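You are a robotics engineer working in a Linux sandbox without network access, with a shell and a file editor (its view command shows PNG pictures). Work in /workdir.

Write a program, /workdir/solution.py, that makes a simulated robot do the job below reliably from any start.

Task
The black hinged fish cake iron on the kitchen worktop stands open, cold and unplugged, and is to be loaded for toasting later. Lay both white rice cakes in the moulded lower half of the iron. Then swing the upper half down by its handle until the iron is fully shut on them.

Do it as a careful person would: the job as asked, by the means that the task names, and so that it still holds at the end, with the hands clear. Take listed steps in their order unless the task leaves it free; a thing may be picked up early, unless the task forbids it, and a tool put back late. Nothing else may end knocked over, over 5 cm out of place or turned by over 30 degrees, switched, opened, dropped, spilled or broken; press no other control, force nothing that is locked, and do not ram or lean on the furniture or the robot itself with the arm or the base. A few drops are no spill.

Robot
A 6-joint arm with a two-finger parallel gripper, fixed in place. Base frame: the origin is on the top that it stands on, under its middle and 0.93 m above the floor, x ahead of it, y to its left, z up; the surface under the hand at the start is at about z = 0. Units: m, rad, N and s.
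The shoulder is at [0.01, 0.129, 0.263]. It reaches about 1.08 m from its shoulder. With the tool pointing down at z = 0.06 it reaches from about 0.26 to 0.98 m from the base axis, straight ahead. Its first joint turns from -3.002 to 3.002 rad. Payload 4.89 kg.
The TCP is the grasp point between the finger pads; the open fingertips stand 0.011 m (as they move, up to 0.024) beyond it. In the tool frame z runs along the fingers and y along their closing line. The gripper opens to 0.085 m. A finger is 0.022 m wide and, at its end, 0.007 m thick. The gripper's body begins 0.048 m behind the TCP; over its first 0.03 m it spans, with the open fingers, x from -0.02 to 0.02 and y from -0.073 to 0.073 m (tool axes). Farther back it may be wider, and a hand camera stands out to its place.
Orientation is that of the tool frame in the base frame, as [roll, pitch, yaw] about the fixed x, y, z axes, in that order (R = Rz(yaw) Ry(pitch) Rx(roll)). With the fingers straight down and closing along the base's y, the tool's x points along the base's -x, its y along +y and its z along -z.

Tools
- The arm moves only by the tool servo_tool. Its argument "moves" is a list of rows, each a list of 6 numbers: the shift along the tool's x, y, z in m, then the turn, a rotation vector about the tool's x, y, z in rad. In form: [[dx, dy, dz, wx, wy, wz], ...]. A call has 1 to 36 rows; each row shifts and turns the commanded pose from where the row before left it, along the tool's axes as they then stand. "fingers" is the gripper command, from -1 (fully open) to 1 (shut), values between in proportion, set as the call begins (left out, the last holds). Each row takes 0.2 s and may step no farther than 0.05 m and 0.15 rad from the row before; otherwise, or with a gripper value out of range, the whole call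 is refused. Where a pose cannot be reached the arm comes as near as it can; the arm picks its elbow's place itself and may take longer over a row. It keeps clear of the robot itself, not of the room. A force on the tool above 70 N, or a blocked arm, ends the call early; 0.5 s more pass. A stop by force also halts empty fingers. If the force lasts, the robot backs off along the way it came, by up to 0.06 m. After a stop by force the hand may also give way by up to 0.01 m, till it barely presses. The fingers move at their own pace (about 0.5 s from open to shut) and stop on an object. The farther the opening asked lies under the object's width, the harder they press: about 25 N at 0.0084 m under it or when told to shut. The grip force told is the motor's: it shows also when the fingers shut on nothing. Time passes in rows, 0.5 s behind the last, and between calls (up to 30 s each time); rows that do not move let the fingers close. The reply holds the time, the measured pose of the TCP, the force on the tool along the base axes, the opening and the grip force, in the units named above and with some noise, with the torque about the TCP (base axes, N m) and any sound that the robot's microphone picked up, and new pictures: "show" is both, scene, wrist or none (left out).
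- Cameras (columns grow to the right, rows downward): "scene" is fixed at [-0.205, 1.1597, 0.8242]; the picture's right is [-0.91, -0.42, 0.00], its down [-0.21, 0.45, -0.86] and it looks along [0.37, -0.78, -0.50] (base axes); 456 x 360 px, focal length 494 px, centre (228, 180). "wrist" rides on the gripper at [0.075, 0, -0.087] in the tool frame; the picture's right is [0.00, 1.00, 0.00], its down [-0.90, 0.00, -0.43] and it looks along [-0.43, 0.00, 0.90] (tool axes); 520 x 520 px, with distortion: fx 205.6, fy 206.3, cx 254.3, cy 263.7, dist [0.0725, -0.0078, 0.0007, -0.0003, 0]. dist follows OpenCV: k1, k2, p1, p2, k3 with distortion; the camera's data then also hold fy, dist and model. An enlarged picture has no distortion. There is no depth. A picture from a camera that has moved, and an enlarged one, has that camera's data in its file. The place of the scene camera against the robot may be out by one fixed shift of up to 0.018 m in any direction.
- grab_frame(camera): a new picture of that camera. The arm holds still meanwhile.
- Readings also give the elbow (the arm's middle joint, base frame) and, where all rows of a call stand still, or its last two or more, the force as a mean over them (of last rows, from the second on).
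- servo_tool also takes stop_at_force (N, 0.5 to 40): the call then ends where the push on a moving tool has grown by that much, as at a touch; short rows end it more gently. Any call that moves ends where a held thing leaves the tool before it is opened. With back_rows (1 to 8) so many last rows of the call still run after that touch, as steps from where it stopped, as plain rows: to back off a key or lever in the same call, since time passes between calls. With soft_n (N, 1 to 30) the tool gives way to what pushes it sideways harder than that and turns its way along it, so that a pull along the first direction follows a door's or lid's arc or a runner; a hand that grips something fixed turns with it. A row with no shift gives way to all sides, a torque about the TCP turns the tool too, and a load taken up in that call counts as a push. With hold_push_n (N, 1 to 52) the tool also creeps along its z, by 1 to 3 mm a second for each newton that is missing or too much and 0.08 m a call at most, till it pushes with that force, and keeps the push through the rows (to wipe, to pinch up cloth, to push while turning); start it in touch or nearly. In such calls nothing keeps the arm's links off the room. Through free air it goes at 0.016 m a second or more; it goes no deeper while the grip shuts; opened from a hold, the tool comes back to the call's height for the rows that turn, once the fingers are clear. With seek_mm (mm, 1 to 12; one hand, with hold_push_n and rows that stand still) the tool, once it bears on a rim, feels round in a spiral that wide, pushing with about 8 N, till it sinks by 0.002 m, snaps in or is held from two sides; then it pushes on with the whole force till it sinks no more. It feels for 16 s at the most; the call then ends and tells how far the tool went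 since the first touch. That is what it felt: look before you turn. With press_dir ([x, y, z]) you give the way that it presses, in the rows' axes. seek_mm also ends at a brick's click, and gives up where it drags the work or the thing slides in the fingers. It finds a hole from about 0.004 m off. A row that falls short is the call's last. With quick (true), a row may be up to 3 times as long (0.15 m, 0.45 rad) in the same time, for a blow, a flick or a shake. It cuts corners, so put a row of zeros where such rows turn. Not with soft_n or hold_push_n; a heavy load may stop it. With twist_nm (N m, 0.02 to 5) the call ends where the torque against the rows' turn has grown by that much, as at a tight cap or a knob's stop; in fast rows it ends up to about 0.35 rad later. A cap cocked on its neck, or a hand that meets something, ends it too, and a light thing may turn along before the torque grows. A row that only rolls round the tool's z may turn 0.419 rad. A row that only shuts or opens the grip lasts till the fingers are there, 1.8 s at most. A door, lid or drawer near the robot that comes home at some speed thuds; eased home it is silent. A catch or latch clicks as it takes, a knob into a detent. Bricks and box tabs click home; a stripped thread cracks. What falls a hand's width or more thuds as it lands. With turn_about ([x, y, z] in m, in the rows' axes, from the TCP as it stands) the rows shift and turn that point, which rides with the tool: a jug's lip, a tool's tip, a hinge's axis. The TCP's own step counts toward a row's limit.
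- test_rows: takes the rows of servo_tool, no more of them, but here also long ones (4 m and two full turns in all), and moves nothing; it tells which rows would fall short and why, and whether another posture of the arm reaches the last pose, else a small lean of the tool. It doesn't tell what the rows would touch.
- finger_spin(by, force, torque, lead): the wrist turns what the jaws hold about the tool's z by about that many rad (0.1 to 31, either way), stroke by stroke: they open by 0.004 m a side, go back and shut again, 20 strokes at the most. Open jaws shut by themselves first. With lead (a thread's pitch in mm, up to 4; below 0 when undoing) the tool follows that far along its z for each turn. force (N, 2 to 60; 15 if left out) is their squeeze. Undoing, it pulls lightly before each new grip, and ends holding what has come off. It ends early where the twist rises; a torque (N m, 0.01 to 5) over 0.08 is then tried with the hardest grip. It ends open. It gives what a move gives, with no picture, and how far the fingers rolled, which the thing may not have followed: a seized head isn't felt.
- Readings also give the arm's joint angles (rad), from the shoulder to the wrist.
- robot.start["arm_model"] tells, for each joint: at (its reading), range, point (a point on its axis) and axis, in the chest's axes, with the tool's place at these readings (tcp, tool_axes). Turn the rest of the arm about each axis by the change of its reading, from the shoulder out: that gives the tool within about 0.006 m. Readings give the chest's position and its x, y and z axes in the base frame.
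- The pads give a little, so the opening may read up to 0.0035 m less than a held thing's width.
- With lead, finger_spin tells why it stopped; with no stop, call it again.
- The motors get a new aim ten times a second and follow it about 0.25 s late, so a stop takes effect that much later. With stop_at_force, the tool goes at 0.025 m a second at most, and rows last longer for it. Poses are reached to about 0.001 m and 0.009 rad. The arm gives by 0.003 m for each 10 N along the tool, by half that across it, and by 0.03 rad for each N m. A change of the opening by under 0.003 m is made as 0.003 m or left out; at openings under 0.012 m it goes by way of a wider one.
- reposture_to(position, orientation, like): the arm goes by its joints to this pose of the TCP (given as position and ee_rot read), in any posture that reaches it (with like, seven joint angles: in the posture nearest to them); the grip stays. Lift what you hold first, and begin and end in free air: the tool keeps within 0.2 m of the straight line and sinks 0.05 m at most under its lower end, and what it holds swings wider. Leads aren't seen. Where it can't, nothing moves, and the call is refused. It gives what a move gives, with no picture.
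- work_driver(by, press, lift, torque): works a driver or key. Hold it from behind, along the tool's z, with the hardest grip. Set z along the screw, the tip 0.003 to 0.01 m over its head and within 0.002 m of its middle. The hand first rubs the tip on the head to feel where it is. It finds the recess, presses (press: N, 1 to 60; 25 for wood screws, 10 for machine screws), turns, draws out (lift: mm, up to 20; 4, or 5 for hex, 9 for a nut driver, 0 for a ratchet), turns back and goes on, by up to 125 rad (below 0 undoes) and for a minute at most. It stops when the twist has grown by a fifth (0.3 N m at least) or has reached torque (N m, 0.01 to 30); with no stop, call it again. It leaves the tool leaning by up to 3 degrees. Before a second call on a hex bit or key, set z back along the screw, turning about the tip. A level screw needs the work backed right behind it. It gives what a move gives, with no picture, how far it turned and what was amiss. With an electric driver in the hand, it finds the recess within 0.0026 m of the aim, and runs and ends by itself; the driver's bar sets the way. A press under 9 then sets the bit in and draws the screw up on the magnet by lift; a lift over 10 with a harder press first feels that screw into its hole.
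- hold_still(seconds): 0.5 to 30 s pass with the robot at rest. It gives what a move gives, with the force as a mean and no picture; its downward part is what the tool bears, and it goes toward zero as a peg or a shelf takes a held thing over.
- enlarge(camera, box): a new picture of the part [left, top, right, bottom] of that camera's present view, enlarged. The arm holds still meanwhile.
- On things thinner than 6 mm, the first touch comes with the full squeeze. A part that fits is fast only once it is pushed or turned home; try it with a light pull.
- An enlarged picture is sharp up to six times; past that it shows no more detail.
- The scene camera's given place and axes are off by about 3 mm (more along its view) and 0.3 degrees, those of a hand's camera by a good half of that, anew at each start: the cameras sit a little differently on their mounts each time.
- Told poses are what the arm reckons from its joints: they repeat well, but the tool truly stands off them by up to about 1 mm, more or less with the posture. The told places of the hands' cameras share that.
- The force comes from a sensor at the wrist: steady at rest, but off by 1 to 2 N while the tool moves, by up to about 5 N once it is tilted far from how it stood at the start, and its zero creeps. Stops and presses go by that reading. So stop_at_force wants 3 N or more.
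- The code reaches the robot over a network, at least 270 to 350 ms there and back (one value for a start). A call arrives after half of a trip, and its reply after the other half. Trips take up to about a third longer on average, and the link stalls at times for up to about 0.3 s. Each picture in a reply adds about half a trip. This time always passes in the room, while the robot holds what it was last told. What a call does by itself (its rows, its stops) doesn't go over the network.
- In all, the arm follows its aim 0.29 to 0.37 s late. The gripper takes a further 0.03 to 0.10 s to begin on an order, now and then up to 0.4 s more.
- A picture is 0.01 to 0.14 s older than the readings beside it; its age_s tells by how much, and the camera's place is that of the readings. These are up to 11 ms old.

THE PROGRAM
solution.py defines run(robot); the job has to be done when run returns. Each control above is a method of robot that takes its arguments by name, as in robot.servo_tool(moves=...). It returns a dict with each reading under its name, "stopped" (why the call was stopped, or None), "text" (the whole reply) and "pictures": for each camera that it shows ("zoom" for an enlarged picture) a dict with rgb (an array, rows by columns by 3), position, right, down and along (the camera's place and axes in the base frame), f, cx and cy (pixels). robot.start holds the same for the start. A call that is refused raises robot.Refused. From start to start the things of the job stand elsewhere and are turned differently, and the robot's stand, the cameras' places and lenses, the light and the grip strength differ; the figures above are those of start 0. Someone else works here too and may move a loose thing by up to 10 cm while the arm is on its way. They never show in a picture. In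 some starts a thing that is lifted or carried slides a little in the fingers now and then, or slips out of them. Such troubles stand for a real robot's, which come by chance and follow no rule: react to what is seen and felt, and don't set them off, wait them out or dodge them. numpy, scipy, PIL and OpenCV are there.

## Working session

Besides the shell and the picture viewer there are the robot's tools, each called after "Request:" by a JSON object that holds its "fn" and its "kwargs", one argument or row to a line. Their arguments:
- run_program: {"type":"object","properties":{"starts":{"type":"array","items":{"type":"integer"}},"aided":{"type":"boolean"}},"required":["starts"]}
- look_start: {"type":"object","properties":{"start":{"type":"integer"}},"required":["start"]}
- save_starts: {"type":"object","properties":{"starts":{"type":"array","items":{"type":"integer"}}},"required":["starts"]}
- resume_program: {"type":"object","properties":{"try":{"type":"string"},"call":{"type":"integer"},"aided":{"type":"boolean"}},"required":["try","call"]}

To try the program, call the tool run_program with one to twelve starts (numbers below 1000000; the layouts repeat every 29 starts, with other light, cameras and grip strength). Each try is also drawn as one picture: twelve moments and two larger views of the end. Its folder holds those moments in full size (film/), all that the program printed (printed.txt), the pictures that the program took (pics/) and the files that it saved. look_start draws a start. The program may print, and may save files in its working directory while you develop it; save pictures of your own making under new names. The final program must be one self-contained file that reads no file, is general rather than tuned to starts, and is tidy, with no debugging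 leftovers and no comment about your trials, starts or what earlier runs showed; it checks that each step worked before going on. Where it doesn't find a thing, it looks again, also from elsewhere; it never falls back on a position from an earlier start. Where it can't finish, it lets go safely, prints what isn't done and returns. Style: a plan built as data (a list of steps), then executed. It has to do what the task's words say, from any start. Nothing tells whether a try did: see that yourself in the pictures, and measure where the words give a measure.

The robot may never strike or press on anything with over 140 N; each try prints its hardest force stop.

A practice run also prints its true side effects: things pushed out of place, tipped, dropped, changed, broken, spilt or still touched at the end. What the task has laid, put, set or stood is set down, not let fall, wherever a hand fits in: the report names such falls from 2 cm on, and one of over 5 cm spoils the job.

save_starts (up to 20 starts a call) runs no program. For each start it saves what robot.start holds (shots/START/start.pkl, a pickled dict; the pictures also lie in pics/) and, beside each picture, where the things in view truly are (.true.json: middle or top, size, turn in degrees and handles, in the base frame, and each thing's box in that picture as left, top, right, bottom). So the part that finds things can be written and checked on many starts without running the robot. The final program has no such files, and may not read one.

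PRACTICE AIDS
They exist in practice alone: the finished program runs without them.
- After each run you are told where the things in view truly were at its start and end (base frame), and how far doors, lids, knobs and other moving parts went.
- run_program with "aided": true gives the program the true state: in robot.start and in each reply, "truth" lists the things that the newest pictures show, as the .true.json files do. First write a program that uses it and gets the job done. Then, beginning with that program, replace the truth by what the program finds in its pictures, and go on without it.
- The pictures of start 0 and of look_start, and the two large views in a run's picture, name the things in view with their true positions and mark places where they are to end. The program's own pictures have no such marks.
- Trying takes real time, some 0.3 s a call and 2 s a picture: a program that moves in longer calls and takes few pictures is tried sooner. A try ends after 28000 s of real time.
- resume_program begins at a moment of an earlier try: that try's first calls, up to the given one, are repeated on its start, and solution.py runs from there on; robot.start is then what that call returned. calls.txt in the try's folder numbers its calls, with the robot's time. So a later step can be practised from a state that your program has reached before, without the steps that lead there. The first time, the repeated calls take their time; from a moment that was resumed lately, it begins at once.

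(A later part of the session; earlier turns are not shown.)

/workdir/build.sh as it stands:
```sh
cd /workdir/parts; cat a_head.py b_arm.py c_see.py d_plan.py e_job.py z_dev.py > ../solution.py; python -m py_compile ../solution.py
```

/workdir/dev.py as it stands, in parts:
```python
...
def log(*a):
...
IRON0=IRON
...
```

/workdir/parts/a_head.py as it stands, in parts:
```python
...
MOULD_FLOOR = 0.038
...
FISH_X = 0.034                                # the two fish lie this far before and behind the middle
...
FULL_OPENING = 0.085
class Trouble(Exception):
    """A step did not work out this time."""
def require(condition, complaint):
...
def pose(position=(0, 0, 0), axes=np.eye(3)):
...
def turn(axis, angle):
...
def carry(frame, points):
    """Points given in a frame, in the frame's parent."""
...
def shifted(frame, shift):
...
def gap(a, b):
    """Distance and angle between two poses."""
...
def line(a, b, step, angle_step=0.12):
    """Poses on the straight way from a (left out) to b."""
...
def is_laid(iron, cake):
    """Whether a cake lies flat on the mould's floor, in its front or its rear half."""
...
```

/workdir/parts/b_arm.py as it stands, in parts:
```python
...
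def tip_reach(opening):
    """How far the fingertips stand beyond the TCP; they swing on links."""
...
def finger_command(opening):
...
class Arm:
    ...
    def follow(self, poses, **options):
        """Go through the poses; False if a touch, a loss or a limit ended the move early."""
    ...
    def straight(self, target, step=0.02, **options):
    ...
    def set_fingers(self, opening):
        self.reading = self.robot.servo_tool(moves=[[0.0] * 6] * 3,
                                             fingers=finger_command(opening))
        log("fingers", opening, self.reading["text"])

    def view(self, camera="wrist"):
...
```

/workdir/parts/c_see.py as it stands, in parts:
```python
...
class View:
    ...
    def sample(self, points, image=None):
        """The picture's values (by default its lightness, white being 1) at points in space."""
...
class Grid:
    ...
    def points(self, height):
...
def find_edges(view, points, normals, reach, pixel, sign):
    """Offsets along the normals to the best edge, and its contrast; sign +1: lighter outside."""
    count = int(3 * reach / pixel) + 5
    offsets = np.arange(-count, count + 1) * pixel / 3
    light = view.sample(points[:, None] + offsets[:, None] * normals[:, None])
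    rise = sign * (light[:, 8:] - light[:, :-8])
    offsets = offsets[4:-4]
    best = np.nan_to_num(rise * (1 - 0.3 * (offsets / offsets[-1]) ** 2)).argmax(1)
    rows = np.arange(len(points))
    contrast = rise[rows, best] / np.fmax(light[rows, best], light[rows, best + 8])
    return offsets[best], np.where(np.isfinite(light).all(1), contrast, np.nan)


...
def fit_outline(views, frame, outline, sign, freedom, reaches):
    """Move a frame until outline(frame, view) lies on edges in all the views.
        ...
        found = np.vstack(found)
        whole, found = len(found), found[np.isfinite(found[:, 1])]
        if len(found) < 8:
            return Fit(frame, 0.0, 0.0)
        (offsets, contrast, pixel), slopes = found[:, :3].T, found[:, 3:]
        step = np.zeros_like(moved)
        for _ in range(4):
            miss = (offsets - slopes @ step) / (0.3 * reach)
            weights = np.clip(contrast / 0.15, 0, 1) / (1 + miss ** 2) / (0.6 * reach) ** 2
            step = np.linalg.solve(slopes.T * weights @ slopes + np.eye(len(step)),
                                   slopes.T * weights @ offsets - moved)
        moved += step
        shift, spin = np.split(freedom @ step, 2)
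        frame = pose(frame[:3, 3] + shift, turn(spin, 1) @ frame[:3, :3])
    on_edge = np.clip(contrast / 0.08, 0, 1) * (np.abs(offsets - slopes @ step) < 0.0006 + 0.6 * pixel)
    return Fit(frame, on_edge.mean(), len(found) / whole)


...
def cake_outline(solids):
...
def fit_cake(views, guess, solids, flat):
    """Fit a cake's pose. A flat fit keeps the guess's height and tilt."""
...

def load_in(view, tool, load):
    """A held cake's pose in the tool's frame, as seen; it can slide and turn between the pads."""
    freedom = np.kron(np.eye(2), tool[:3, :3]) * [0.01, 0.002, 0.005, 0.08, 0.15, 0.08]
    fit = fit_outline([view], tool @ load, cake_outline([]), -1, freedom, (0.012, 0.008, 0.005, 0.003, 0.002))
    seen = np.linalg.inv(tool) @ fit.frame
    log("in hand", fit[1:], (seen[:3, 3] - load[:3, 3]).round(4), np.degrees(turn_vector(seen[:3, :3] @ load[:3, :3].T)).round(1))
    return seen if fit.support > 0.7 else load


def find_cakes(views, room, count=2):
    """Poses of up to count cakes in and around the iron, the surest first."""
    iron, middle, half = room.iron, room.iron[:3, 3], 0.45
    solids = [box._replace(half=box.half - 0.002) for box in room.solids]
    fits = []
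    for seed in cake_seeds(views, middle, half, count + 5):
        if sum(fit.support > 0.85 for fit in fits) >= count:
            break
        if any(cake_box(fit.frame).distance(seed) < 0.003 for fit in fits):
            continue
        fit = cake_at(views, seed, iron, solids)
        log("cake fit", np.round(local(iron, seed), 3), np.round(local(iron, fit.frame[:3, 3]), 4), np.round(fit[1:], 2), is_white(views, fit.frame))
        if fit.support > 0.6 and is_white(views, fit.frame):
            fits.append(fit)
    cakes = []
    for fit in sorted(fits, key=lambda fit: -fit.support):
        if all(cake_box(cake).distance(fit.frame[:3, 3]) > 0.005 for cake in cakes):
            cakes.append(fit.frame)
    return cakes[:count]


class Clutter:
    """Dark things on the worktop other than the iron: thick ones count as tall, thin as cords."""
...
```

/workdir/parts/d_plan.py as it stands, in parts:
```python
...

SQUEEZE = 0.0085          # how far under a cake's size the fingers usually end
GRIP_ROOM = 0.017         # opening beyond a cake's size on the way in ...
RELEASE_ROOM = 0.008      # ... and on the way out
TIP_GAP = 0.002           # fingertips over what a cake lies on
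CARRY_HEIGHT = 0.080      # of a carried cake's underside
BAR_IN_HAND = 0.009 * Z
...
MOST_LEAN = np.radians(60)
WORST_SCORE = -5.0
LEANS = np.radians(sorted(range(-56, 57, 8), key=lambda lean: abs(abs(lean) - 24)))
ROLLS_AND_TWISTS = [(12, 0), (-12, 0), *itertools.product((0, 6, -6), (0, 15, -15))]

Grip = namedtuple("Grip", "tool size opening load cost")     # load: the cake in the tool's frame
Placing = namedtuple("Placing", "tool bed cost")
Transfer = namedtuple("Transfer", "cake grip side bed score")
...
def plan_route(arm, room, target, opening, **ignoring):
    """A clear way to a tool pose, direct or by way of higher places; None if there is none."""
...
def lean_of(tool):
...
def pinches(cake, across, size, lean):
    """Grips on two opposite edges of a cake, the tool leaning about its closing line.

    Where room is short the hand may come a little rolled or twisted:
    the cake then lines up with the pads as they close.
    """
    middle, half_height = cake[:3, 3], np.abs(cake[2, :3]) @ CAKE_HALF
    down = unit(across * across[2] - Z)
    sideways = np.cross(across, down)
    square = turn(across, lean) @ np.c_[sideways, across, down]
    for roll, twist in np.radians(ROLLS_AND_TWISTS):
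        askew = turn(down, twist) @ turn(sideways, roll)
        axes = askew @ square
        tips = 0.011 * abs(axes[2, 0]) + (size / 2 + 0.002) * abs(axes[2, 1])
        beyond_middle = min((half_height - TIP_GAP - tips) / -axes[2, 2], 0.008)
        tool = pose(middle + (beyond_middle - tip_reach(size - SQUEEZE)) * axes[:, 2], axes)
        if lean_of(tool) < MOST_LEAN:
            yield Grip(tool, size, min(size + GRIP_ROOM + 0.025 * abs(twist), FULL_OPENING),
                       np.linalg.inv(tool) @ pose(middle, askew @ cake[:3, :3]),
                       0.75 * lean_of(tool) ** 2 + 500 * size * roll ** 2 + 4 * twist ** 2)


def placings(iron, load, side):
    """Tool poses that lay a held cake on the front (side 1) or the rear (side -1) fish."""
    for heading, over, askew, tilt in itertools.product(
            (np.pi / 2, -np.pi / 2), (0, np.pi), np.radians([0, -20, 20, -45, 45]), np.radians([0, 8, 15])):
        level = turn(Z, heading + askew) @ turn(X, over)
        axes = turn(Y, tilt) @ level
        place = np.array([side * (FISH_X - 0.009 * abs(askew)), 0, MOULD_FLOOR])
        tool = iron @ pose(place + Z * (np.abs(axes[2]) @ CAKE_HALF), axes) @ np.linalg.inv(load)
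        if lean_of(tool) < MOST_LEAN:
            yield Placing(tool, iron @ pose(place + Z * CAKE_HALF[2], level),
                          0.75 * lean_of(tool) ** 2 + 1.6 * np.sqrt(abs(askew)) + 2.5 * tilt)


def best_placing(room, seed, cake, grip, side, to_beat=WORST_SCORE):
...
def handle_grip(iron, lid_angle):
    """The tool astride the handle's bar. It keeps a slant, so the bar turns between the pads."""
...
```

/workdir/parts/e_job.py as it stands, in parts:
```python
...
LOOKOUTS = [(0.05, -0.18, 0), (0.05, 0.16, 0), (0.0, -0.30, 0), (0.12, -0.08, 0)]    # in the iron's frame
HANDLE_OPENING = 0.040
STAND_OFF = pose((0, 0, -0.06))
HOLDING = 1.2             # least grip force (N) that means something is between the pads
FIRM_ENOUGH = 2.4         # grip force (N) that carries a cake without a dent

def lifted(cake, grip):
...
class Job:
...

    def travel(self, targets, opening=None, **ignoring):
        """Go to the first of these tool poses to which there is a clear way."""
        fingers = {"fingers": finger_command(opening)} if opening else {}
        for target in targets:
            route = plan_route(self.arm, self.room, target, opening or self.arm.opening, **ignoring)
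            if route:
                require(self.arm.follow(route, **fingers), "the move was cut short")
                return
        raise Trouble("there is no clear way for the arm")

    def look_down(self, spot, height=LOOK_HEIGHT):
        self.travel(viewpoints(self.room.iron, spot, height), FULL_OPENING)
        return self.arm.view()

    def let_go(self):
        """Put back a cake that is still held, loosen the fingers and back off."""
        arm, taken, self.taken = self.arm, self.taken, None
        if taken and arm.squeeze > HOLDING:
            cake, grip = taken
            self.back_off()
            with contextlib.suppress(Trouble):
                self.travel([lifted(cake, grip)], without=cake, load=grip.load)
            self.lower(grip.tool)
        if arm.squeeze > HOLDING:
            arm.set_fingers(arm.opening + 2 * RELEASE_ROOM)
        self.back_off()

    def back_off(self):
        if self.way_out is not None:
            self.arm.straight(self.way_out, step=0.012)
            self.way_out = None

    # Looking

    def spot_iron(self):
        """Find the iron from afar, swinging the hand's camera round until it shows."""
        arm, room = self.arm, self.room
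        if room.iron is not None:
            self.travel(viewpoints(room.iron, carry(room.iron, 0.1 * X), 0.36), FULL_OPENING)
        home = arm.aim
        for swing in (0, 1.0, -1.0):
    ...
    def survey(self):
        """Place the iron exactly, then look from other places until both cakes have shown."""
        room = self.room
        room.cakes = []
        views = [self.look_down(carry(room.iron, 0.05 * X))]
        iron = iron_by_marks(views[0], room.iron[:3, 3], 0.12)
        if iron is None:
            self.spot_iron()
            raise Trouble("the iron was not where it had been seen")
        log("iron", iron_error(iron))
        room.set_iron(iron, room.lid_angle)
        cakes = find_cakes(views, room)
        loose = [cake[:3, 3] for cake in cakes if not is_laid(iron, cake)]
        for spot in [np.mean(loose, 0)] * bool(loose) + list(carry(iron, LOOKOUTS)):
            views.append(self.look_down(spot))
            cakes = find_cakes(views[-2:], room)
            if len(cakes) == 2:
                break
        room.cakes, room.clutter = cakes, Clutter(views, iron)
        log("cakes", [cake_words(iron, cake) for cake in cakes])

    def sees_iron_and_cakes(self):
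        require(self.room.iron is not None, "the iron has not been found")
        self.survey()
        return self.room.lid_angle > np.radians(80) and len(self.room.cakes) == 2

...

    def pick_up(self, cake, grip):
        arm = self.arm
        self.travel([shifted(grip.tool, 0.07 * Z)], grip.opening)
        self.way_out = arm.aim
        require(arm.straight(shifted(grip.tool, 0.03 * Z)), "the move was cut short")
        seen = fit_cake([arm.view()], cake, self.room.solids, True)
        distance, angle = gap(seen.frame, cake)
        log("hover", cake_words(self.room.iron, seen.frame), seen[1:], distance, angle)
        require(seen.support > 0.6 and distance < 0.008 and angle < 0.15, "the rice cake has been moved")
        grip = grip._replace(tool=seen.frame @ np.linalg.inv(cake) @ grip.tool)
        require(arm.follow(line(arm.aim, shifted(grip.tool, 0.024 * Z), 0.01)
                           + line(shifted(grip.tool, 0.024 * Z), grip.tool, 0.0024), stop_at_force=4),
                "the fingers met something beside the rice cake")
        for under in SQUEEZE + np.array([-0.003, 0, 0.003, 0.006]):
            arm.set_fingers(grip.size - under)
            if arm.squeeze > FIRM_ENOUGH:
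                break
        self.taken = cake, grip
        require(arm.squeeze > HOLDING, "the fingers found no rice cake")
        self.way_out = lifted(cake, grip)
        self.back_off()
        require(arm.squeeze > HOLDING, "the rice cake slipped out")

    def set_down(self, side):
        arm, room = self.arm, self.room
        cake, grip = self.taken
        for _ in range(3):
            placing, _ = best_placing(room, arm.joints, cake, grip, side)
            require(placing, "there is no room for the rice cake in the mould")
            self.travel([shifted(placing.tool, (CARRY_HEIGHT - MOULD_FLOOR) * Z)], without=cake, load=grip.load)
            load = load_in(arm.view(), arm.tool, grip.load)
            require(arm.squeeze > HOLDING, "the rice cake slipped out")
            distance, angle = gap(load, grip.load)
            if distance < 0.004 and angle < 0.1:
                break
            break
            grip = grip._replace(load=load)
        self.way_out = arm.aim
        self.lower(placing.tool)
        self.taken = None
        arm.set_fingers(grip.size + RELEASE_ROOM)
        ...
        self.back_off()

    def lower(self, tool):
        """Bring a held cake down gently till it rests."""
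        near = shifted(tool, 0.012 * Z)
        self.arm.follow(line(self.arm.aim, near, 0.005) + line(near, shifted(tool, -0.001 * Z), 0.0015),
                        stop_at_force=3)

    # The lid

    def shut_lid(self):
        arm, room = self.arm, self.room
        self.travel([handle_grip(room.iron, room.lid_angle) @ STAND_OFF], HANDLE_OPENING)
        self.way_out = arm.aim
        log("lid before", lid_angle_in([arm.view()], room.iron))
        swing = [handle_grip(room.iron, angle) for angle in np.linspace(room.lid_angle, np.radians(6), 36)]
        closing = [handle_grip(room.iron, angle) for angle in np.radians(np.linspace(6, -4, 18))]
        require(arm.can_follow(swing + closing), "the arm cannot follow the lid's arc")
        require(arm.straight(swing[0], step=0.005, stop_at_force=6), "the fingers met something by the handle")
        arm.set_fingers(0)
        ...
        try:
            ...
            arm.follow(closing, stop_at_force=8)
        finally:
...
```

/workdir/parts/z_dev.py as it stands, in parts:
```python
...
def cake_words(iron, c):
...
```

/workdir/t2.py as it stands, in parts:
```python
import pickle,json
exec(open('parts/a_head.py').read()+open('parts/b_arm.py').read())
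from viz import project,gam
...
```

View /workdir/my/a.png

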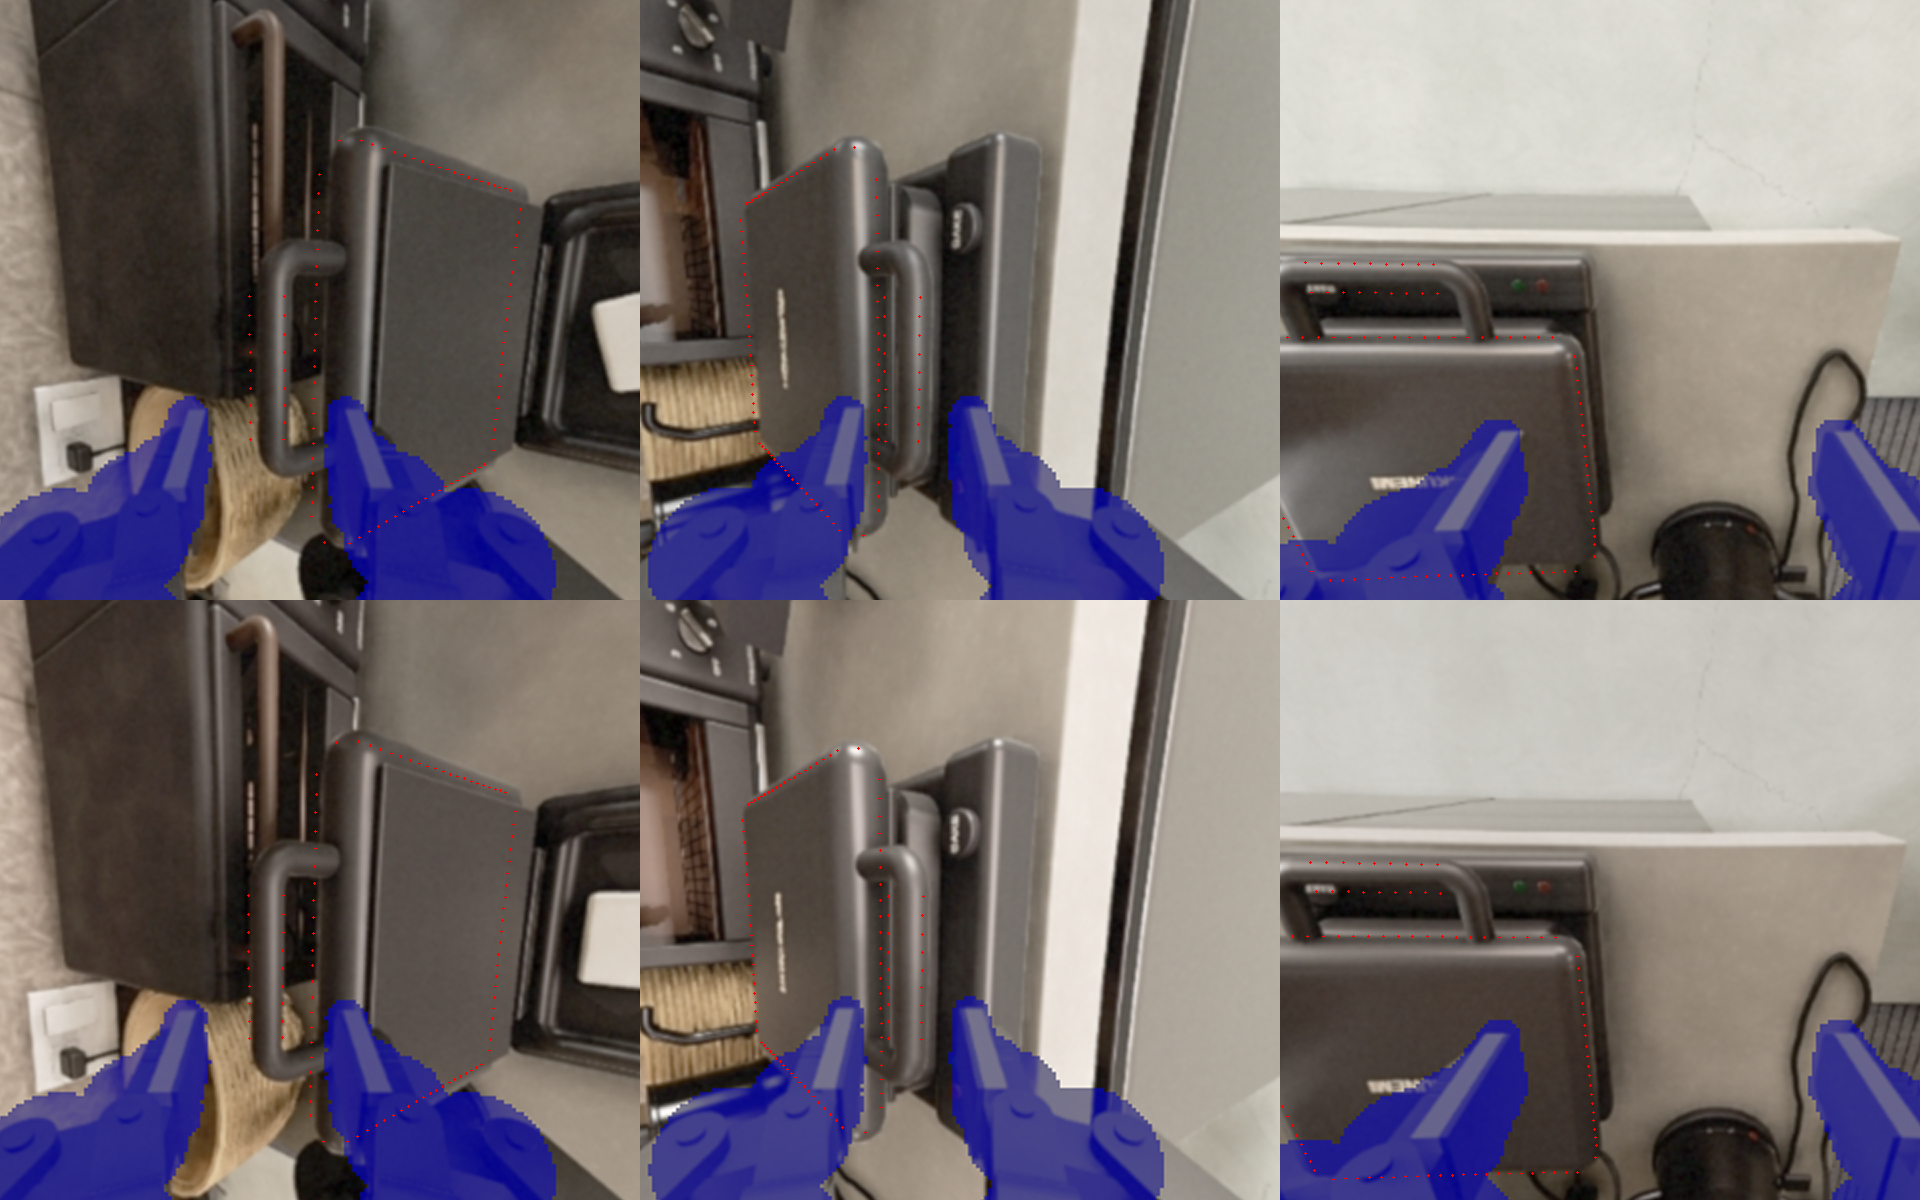

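```bash
cd /workdir; python - <<'E'
def sub(path, pairs):
    s=open(path).read()
    for a,b in pairs:
        assert a in s, (path,a)
        s=s.replace(a,b)
    open(path,'w').write(s)
open('sub.py','w').write('''def sub(path, pairs):
    s=open(path).read()
    for a,b in pairs:
        assert a in s, (path,a)
        s=s.replace(a,b)
    open(path,'w').write(s)
def between(path,a,b,new):
    s=open(path).read();i=s.index(a);j=s.index(b,i) if b else len(s)
    open(path,'w').write(s[:i]+new+s[j:])
''')
exec(open('sub.py').read())
sub('parts/c_see.py',[
("    light = view.sample(points[:, None] + offsets[:, None] * normals[:, None])\n","    light = view.sample(points[:, None] + offsets[:, None] * normals[:, None]) ** 2\n"),
("np.clip(contrast / 0.15, 0, 1) / (1 + miss","np.clip(contrast / 0.28, 0, 1) / (1 + miss"),
("np.clip(contrast / 0.08, 0, 1) * (np.abs(offsets - slopes @ step) < 0.0006 + 0.6 * pixel)","np.clip(contrast / 0.15, 0, 1) * (np.abs(offsets - slopes @ step) < 0.0009 + 0.6 * pixel)"),
("fit.support > 0.85 for fit in fits","fit.support > 0.82 for fit in fits"),
("if fit.support > 0.6 and is_white","if fit.support > 0.68 and is_white"),
])
between('parts/c_see.py','def load_in','def find_cakes','''def slide_in(view, tool, load):
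    """How far a held cake is seen to have slid between the pads; it may have pivoted there too."""
    freedom = np.kron(np.eye(2), tool[:3, :3]) * [0.01, 0.002, 0.005, 0.08, 0.15, 0.12]
    held = tool @ load
    fits = [fit_outline([view], pose(held[:3, 3], turn(tool[:3, 1], pivot) @ held[:3, :3]),
                        cake_outline([]), -1, freedom, (0.012, 0.008, 0.005, 0.003, 0.002))
            for pivot in np.radians([0, 25, -25])]
    fit = max(fits, key=lambda fit: fit.support - 0.1 * gap(fit.frame, held)[1])
    log("in hand", np.round(fit[1:], 2), "slide", (fit.frame[:3, 3] - held[:3, 3]).round(4), cake_words(IRON0, fit.frame), np.round([f.support for f in fits], 2))
    return (fit.frame[:3, 3] - held[:3, 3]) * (fit.support > 0.6)


''')
sub('parts/d_plan.py',[
("SQUEEZE = 0.0085          # how far under a cake's size the fingers usually end","SQUEEZE = 0.105           # share of a cake's size by which the fingers close on it"),
("GRIP_ROOM = 0.017 ","GRIP_ROOM = 0.014 "),
("CARRY_HEIGHT = 0.080","CARRY_HEIGHT = 0.085"),
("*itertools.product((0, 6, -6), (0, 15, -15))]","*itertools.product((0, 6, -6), (0, 10, -10))]"),
('''        tool = pose(middle + (beyond_middle - tip_reach(size - SQUEEZE)) * axes[:, 2], axes)
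''','''        pad = (beyond_middle * Z + PAD) @ axes.T
        off_centre = pad[pad[:, 2] < max(half_height, pad[:, 2].min() + 0.004)].mean(0) @ sideways
        tool = pose(middle - 0.7 * off_centre * sideways
                    + (beyond_middle - tip_reach(size * (1 - SQUEEZE))) * axes[:, 2], axes)
'''),
('''            yield Grip(tool, size, min(size + GRIP_ROOM + 0.025 * abs(twist), FULL_OPENING),
                       np.linalg.inv(tool) @ pose(middle, askew @ cake[:3, :3]),
                       0.75 * lean_of(tool) ** 2 + 500 * size * roll ** 2 + 4 * twist ** 2)''',
'''            yield Grip(tool, size + 0.012 * abs(twist), size + GRIP_ROOM + 0.025 * abs(twist),
                       np.linalg.inv(tool) @ pose(middle, turn(sideways, roll) @ cake[:3, :3]),
                       0.75 * lean_of(tool) ** 2 + 700 * size * roll ** 2 + 45 * twist ** 2)'''),
('''    Where room is short the hand may come a little rolled or twisted:
    the cake then lines up with the pads as they close.
''','''    Where room is short the hand may come a little rolled or twisted. The part
    of the pads that meets the cake is kept near its middle, lest it pivot.
'''),
("        askew = turn(down, twist) @ turn(sideways, roll)\n        axes = askew @ square\n","        axes = turn(down, twist) @ turn(sideways, roll) @ square\n"),
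("WORST_SCORE = -5.0","PAD = np.array([(x, 0, z) for x in np.linspace(-0.01, 0.01, 9) for z in np.linspace(-0.03, -0.001, 12)])\nWORST_SCORE = -6.0"),
('''    for heading, over, askew, tilt in itertools.product(
            (np.pi / 2, -np.pi / 2), (0, np.pi), np.radians([0, -20, 20, -45, 45]), np.radians([0, 8, 15])):''',
'''    for heading, over, (askew, out), tilt in itertools.product(
            (np.pi / 2, -np.pi / 2), (0, np.pi), ASKEW_AND_OUT, np.radians([0, 8, 15])):'''),
("side * (FISH_X - 0.009 * abs(askew))","side * (FISH_X + out)"),
("+ 1.6 * np.sqrt(abs(askew)) + 2.5 * tilt)","+ 1.6 * np.sqrt(abs(askew)) + 2.5 * tilt + 5 * abs(out))"),
("\nGrip = named","ASKEW_AND_OUT = [(0, 0), (0, 0.005), (-0.35, -0.003), (0.35, -0.003), (-0.75, -0.006), (0.75, -0.006)]\n\nGrip = named"),
])
between('parts/e_job.py','    def travel','    def look_down','''    def travel(self, targets, opening=None, **ignoring):
        """Go to the first of these tool poses to which there is a clear way; False if stopped short."""
        fingers = {"fingers": finger_command(opening)} if opening else {}
        for target in targets:
            route = plan_route(self.arm, self.room, target, opening or self.arm.opening, **ignoring)
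            if route:
                return self.arm.follow(route, **fingers)
        raise Trouble("there is no clear way for the arm")

''')
between('parts/e_job.py','    def let_go','    # Looking','''    def let_go(self):
        """Put back a cake that is still held, loosen the fingers and back off."""
        if self.taken and self.holding():
            cake, grip = self.taken
            self.back_off()
            with contextlib.suppress(Trouble):
                self.carry_to(lifted(cake, grip))
            self.way_out = self.arm.aim
            self.lower(pose([*self.arm.aim[:2, 3], grip.tool[2, 3]], self.arm.aim[:3, :3]))
        if self.holding():
            self.arm.set_fingers(min(self.arm.opening + 2 * RELEASE_ROOM, FULL_OPENING))
        self.taken = None
        self.back_off()

    def back_off(self):
        way_out, self.way_out = self.way_out, None
        if way_out is not None:
            any(self.arm.straight(way_out, step=0.012) for _ in range(3))

    def holding(self):
        return self.arm.squeeze > HOLDING

''')
between('parts/e_job.py','        cakes = find_cakes(views, room)','    def sees_iron','''        loose = [cake[:3, 3] for cake in find_cakes(views, room) if not is_laid(iron, cake)]
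        spots = [np.mean(loose, 0)] if loose else []
        for spot in spots + list(carry(iron, LOOKOUTS)):
            with contextlib.suppress(Trouble):
                views.append(self.look_down(spot))
                room.cakes = max(find_cakes(views[-2:], room), room.cakes, key=len)
            if len(room.cakes) == 2:
                break
        room.clutter = Clutter(views, iron)
        log("cakes", [cake_words(iron, cake) for cake in room.cakes])

''')
between('parts/e_job.py','    def pick_up','    # The lid','''    def pick_up(self, cake, grip):
        arm = self.arm
        require(self.travel([shifted(grip.tool, 0.07 * Z)], grip.opening), "the move was cut short")
        self.way_out = arm.aim
        require(arm.straight(shifted(grip.tool, 0.03 * Z)), "the move was cut short")
        seen = fit_cake([arm.view()], cake, self.room.solids, True)
        distance, angle = gap(seen.frame, cake)
        log("hover", cake_words(self.room.iron, seen.frame), seen[1:], distance, angle)
        require(seen.support > 0.6 and distance < 0.009 and angle < 0.15,
                "the rice cake is no longer where it was seen")
        grip = grip._replace(tool=seen.frame @ np.linalg.inv(cake) @ grip.tool)
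        above = shifted(grip.tool, 0.024 * Z)
        require(arm.follow(line(arm.aim, above, 0.01) + line(above, grip.tool, 0.0024), stop_at_force=4),
                "the fingers met something beside the rice cake")
        # Tightening in steps dents a cake, so the fingers always close on it in one go.
        arm.set_fingers(grip.size * (1 - SQUEEZE))
        if arm.squeeze < FIRM_ENOUGH:
            arm.set_fingers(grip.opening)
            arm.set_fingers(grip.size * (1 - 1.3 * SQUEEZE))
        require(self.holding(), "the fingers found no rice cake")
        self.taken, self.way_out = (cake, grip), lifted(cake, grip)
        self.back_off()

    def carry_to(self, tool):
        """Carry the held cake; a move that ended as it slid in the fingers is taken up again."""
        cake, grip = self.taken
        for _ in range(4):
            require(self.holding(), "the rice cake slipped out")
            if self.travel([tool], without=cake, load=grip.load) and self.holding():
                return
        raise Trouble("the rice cake could not be carried")

    def set_down(self, side):
        arm = self.arm
        cake, grip = self.taken
        placing, _ = best_placing(self.room, arm.joints, cake, grip, side)
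        require(placing, "there is no room for the rice cake in the mould")
        self.carry_to(shifted(placing.tool, (CARRY_HEIGHT - MOULD_FLOOR) * Z))
        slide = slide_in(arm.view(), arm.tool, grip.load) * (1, 1, 0)
        tool = placing.tool
        if np.linalg.norm(slide) > 0.004:
            tool = shifted(tool, -slide)
            self.carry_to(shifted(tool, (CARRY_HEIGHT - MOULD_FLOOR) * Z))
        self.way_out = shifted(arm.aim, 0.01 * Z)
        self.lower(tool)
        self.taken = None
        arm.set_fingers(grip.size + RELEASE_ROOM)
        self.back_off()

    def lower(self, tool):
        """Bring a held cake down gently till it rests."""
        arm, near = self.arm, shifted(tool, 0.012 * Z)
        for _ in range(4):
            quick = line(arm.aim, near, 0.005) if arm.aim[2, 3] > near[2, 3] else [arm.aim]
            arm.follow(quick + line(quick[-1], shifted(tool, -0.001 * Z), 0.0015), stop_at_force=3)
            if arm.tool[2, 3] < tool[2, 3] + 0.006 or not self.holding():
                return

''')
sub('parts/e_job.py',[("HOLDING = 1.2  ","HOLDING = 0.6  "),("FIRM_ENOUGH = 2.4 ","FIRM_ENOUGH = 1.2 "),
("        self.travel([handle_grip(room.iron, room.lid_angle) @ STAND_OFF], HANDLE_OPENING)\n","        require(self.travel([handle_grip(room.iron, room.lid_angle) @ STAND_OFF], HANDLE_OPENING),\n                \"the move was cut short\")\n"),
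])
sub('parts/b_arm.py',[("moves=[[0.0] * 6] * 3,","moves=[[0.0] * 6] * 4,"),
('''        log("fingers", opening, self.reading["text"])
''','''        log("fingers", round(opening, 4), self.reading["text"])
        if self.reading["stopped"]:
            self.reading = self.robot.hold_still(seconds=0.5)
            self.aim = self.tool
''')])
E
sh build.sh; timeout 550 python t8.py 1 2 6 7 11 12 20 21 23 24 27 | cut -c1-220
```

```text
1 7.7s at [-0.02  -0.181] size 0.06 lean 32 roll 6 tw -0 m 0.76/1.35 bed -0.034 90 tilt 0 s -1.36 | at [ 0.07 -0.15] size 0.04 lean 17 roll 6 tw -0 m 2.06/1.02 bed 0.028 -47 tilt 0 s -1.90
2 7.2s at [-0.036 -0.201] size 0.04 lean 32 roll 0 tw 0 m 1.69/1.02 bed -0.028 -133 tilt 0 s -1.93 | at [ 0.106 -0.204] size 0.06 lean 16 roll 0 tw -0 m 2.43/1.16 bed 0.034 -90 tilt 0 s -0.12
6 8.0s at [-0.051 -0.178] size 0.04 lean 40 roll 6 tw -0 m 1.11/0.98 bed -0.028 -47 tilt 0 s -2.56 | at [ 0.109 -0.221] size 0.06 lean 16 roll 0 tw -0 m 2.43/1.16 bed 0.034 -90 tilt 0 s -0.12
7 6.4s at [ 0.085 -0.234] size 0.06 lean 16 roll 0 tw 0 m 2.32/1.16 bed 0.034 90 tilt 0 s -0.12 | at [ 0.036 -0.156] size 0.04 lean 16 roll 0 tw 0 m 1.04/0.63 bed -0.034 -90 tilt 15 s -1.56
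11 5.9s at [ 0.085 -0.15 ] size 0.06 lean 16 roll 0 tw -0 m 1.72/1.16 bed 0.034 90 tilt 0 s -0.12 | at [-0.047 -0.15 ] size 0.06 lean 34 roll 12 tw 0 m 0.53/1.56 bed -0.034 90 tilt 0 s -3.29
12 5.7s at [-0.035 -0.188] size 0.04 lean 32 roll 0 tw 0 m 1.18/1.02 bed -0.028 -133 tilt 0 s -1.93 | at [ 0.065 -0.151] size 0.06 lean 16 roll 0 tw -0 m 0.80/1.16 bed 0.034 -90 tilt 0 s -0.48
20 5.0s at [ 0.099 -0.277] size 0.06 lean 16 roll 0 tw -0 m 2.43/1.16 bed 0.034 -90 tilt 0 s -0.12 | at [ 0.025 -0.143] size 0.06 lean 32 roll 6 tw -0 m 0.56/1.35 bed -0.034 90 tilt 0 s -1.81
21 7.1s at [-0.024 -0.156] size 0.04 lean 32 roll 0 tw 0 m 1.58/1.02 bed -0.028 -133 tilt 0 s -1.93 | at [ 0.091 -0.233] size 0.06 lean 16 roll 0 tw 0 m 2.43/1.16 bed 0.034 -90 tilt 0 s -0.12
23 6.5s at [ 0.101 -0.26 ] size 0.06 lean 16 roll 0 tw 0 m 2.43/1.16 bed 0.034 -90 tilt 0 s -0.12 | at [ 0.07 -0.15] size 0.04 lean 17 roll 6 tw -0 m 2.06/0.58 bed -0.034 -90 tilt 8 s -1.62
24 6.2s at [ 0.106 -0.218] size 0.06 lean 32 roll 0 tw -0 m 2.19/1.14 bed -0.034 90 tilt 0 s -0.47 | at [ 0.03  -0.164] size 0.06 lean 17 roll 6 tw -0 m 0.66/1.27 bed 0.034 90 tilt 0 s -1.23
27 4.8s at [ 0.097 -0.274] size 0.06 lean 16 roll 0 tw -0 m 2.43/1.16 bed 0.034 90 tilt 0 s -0.12 | at [ 0.061 -0.152] size 0.04 lean 17 roll 6 tw 0 m 2.01/0.58 bed -0.034 90 tilt 8 s -1.62
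```

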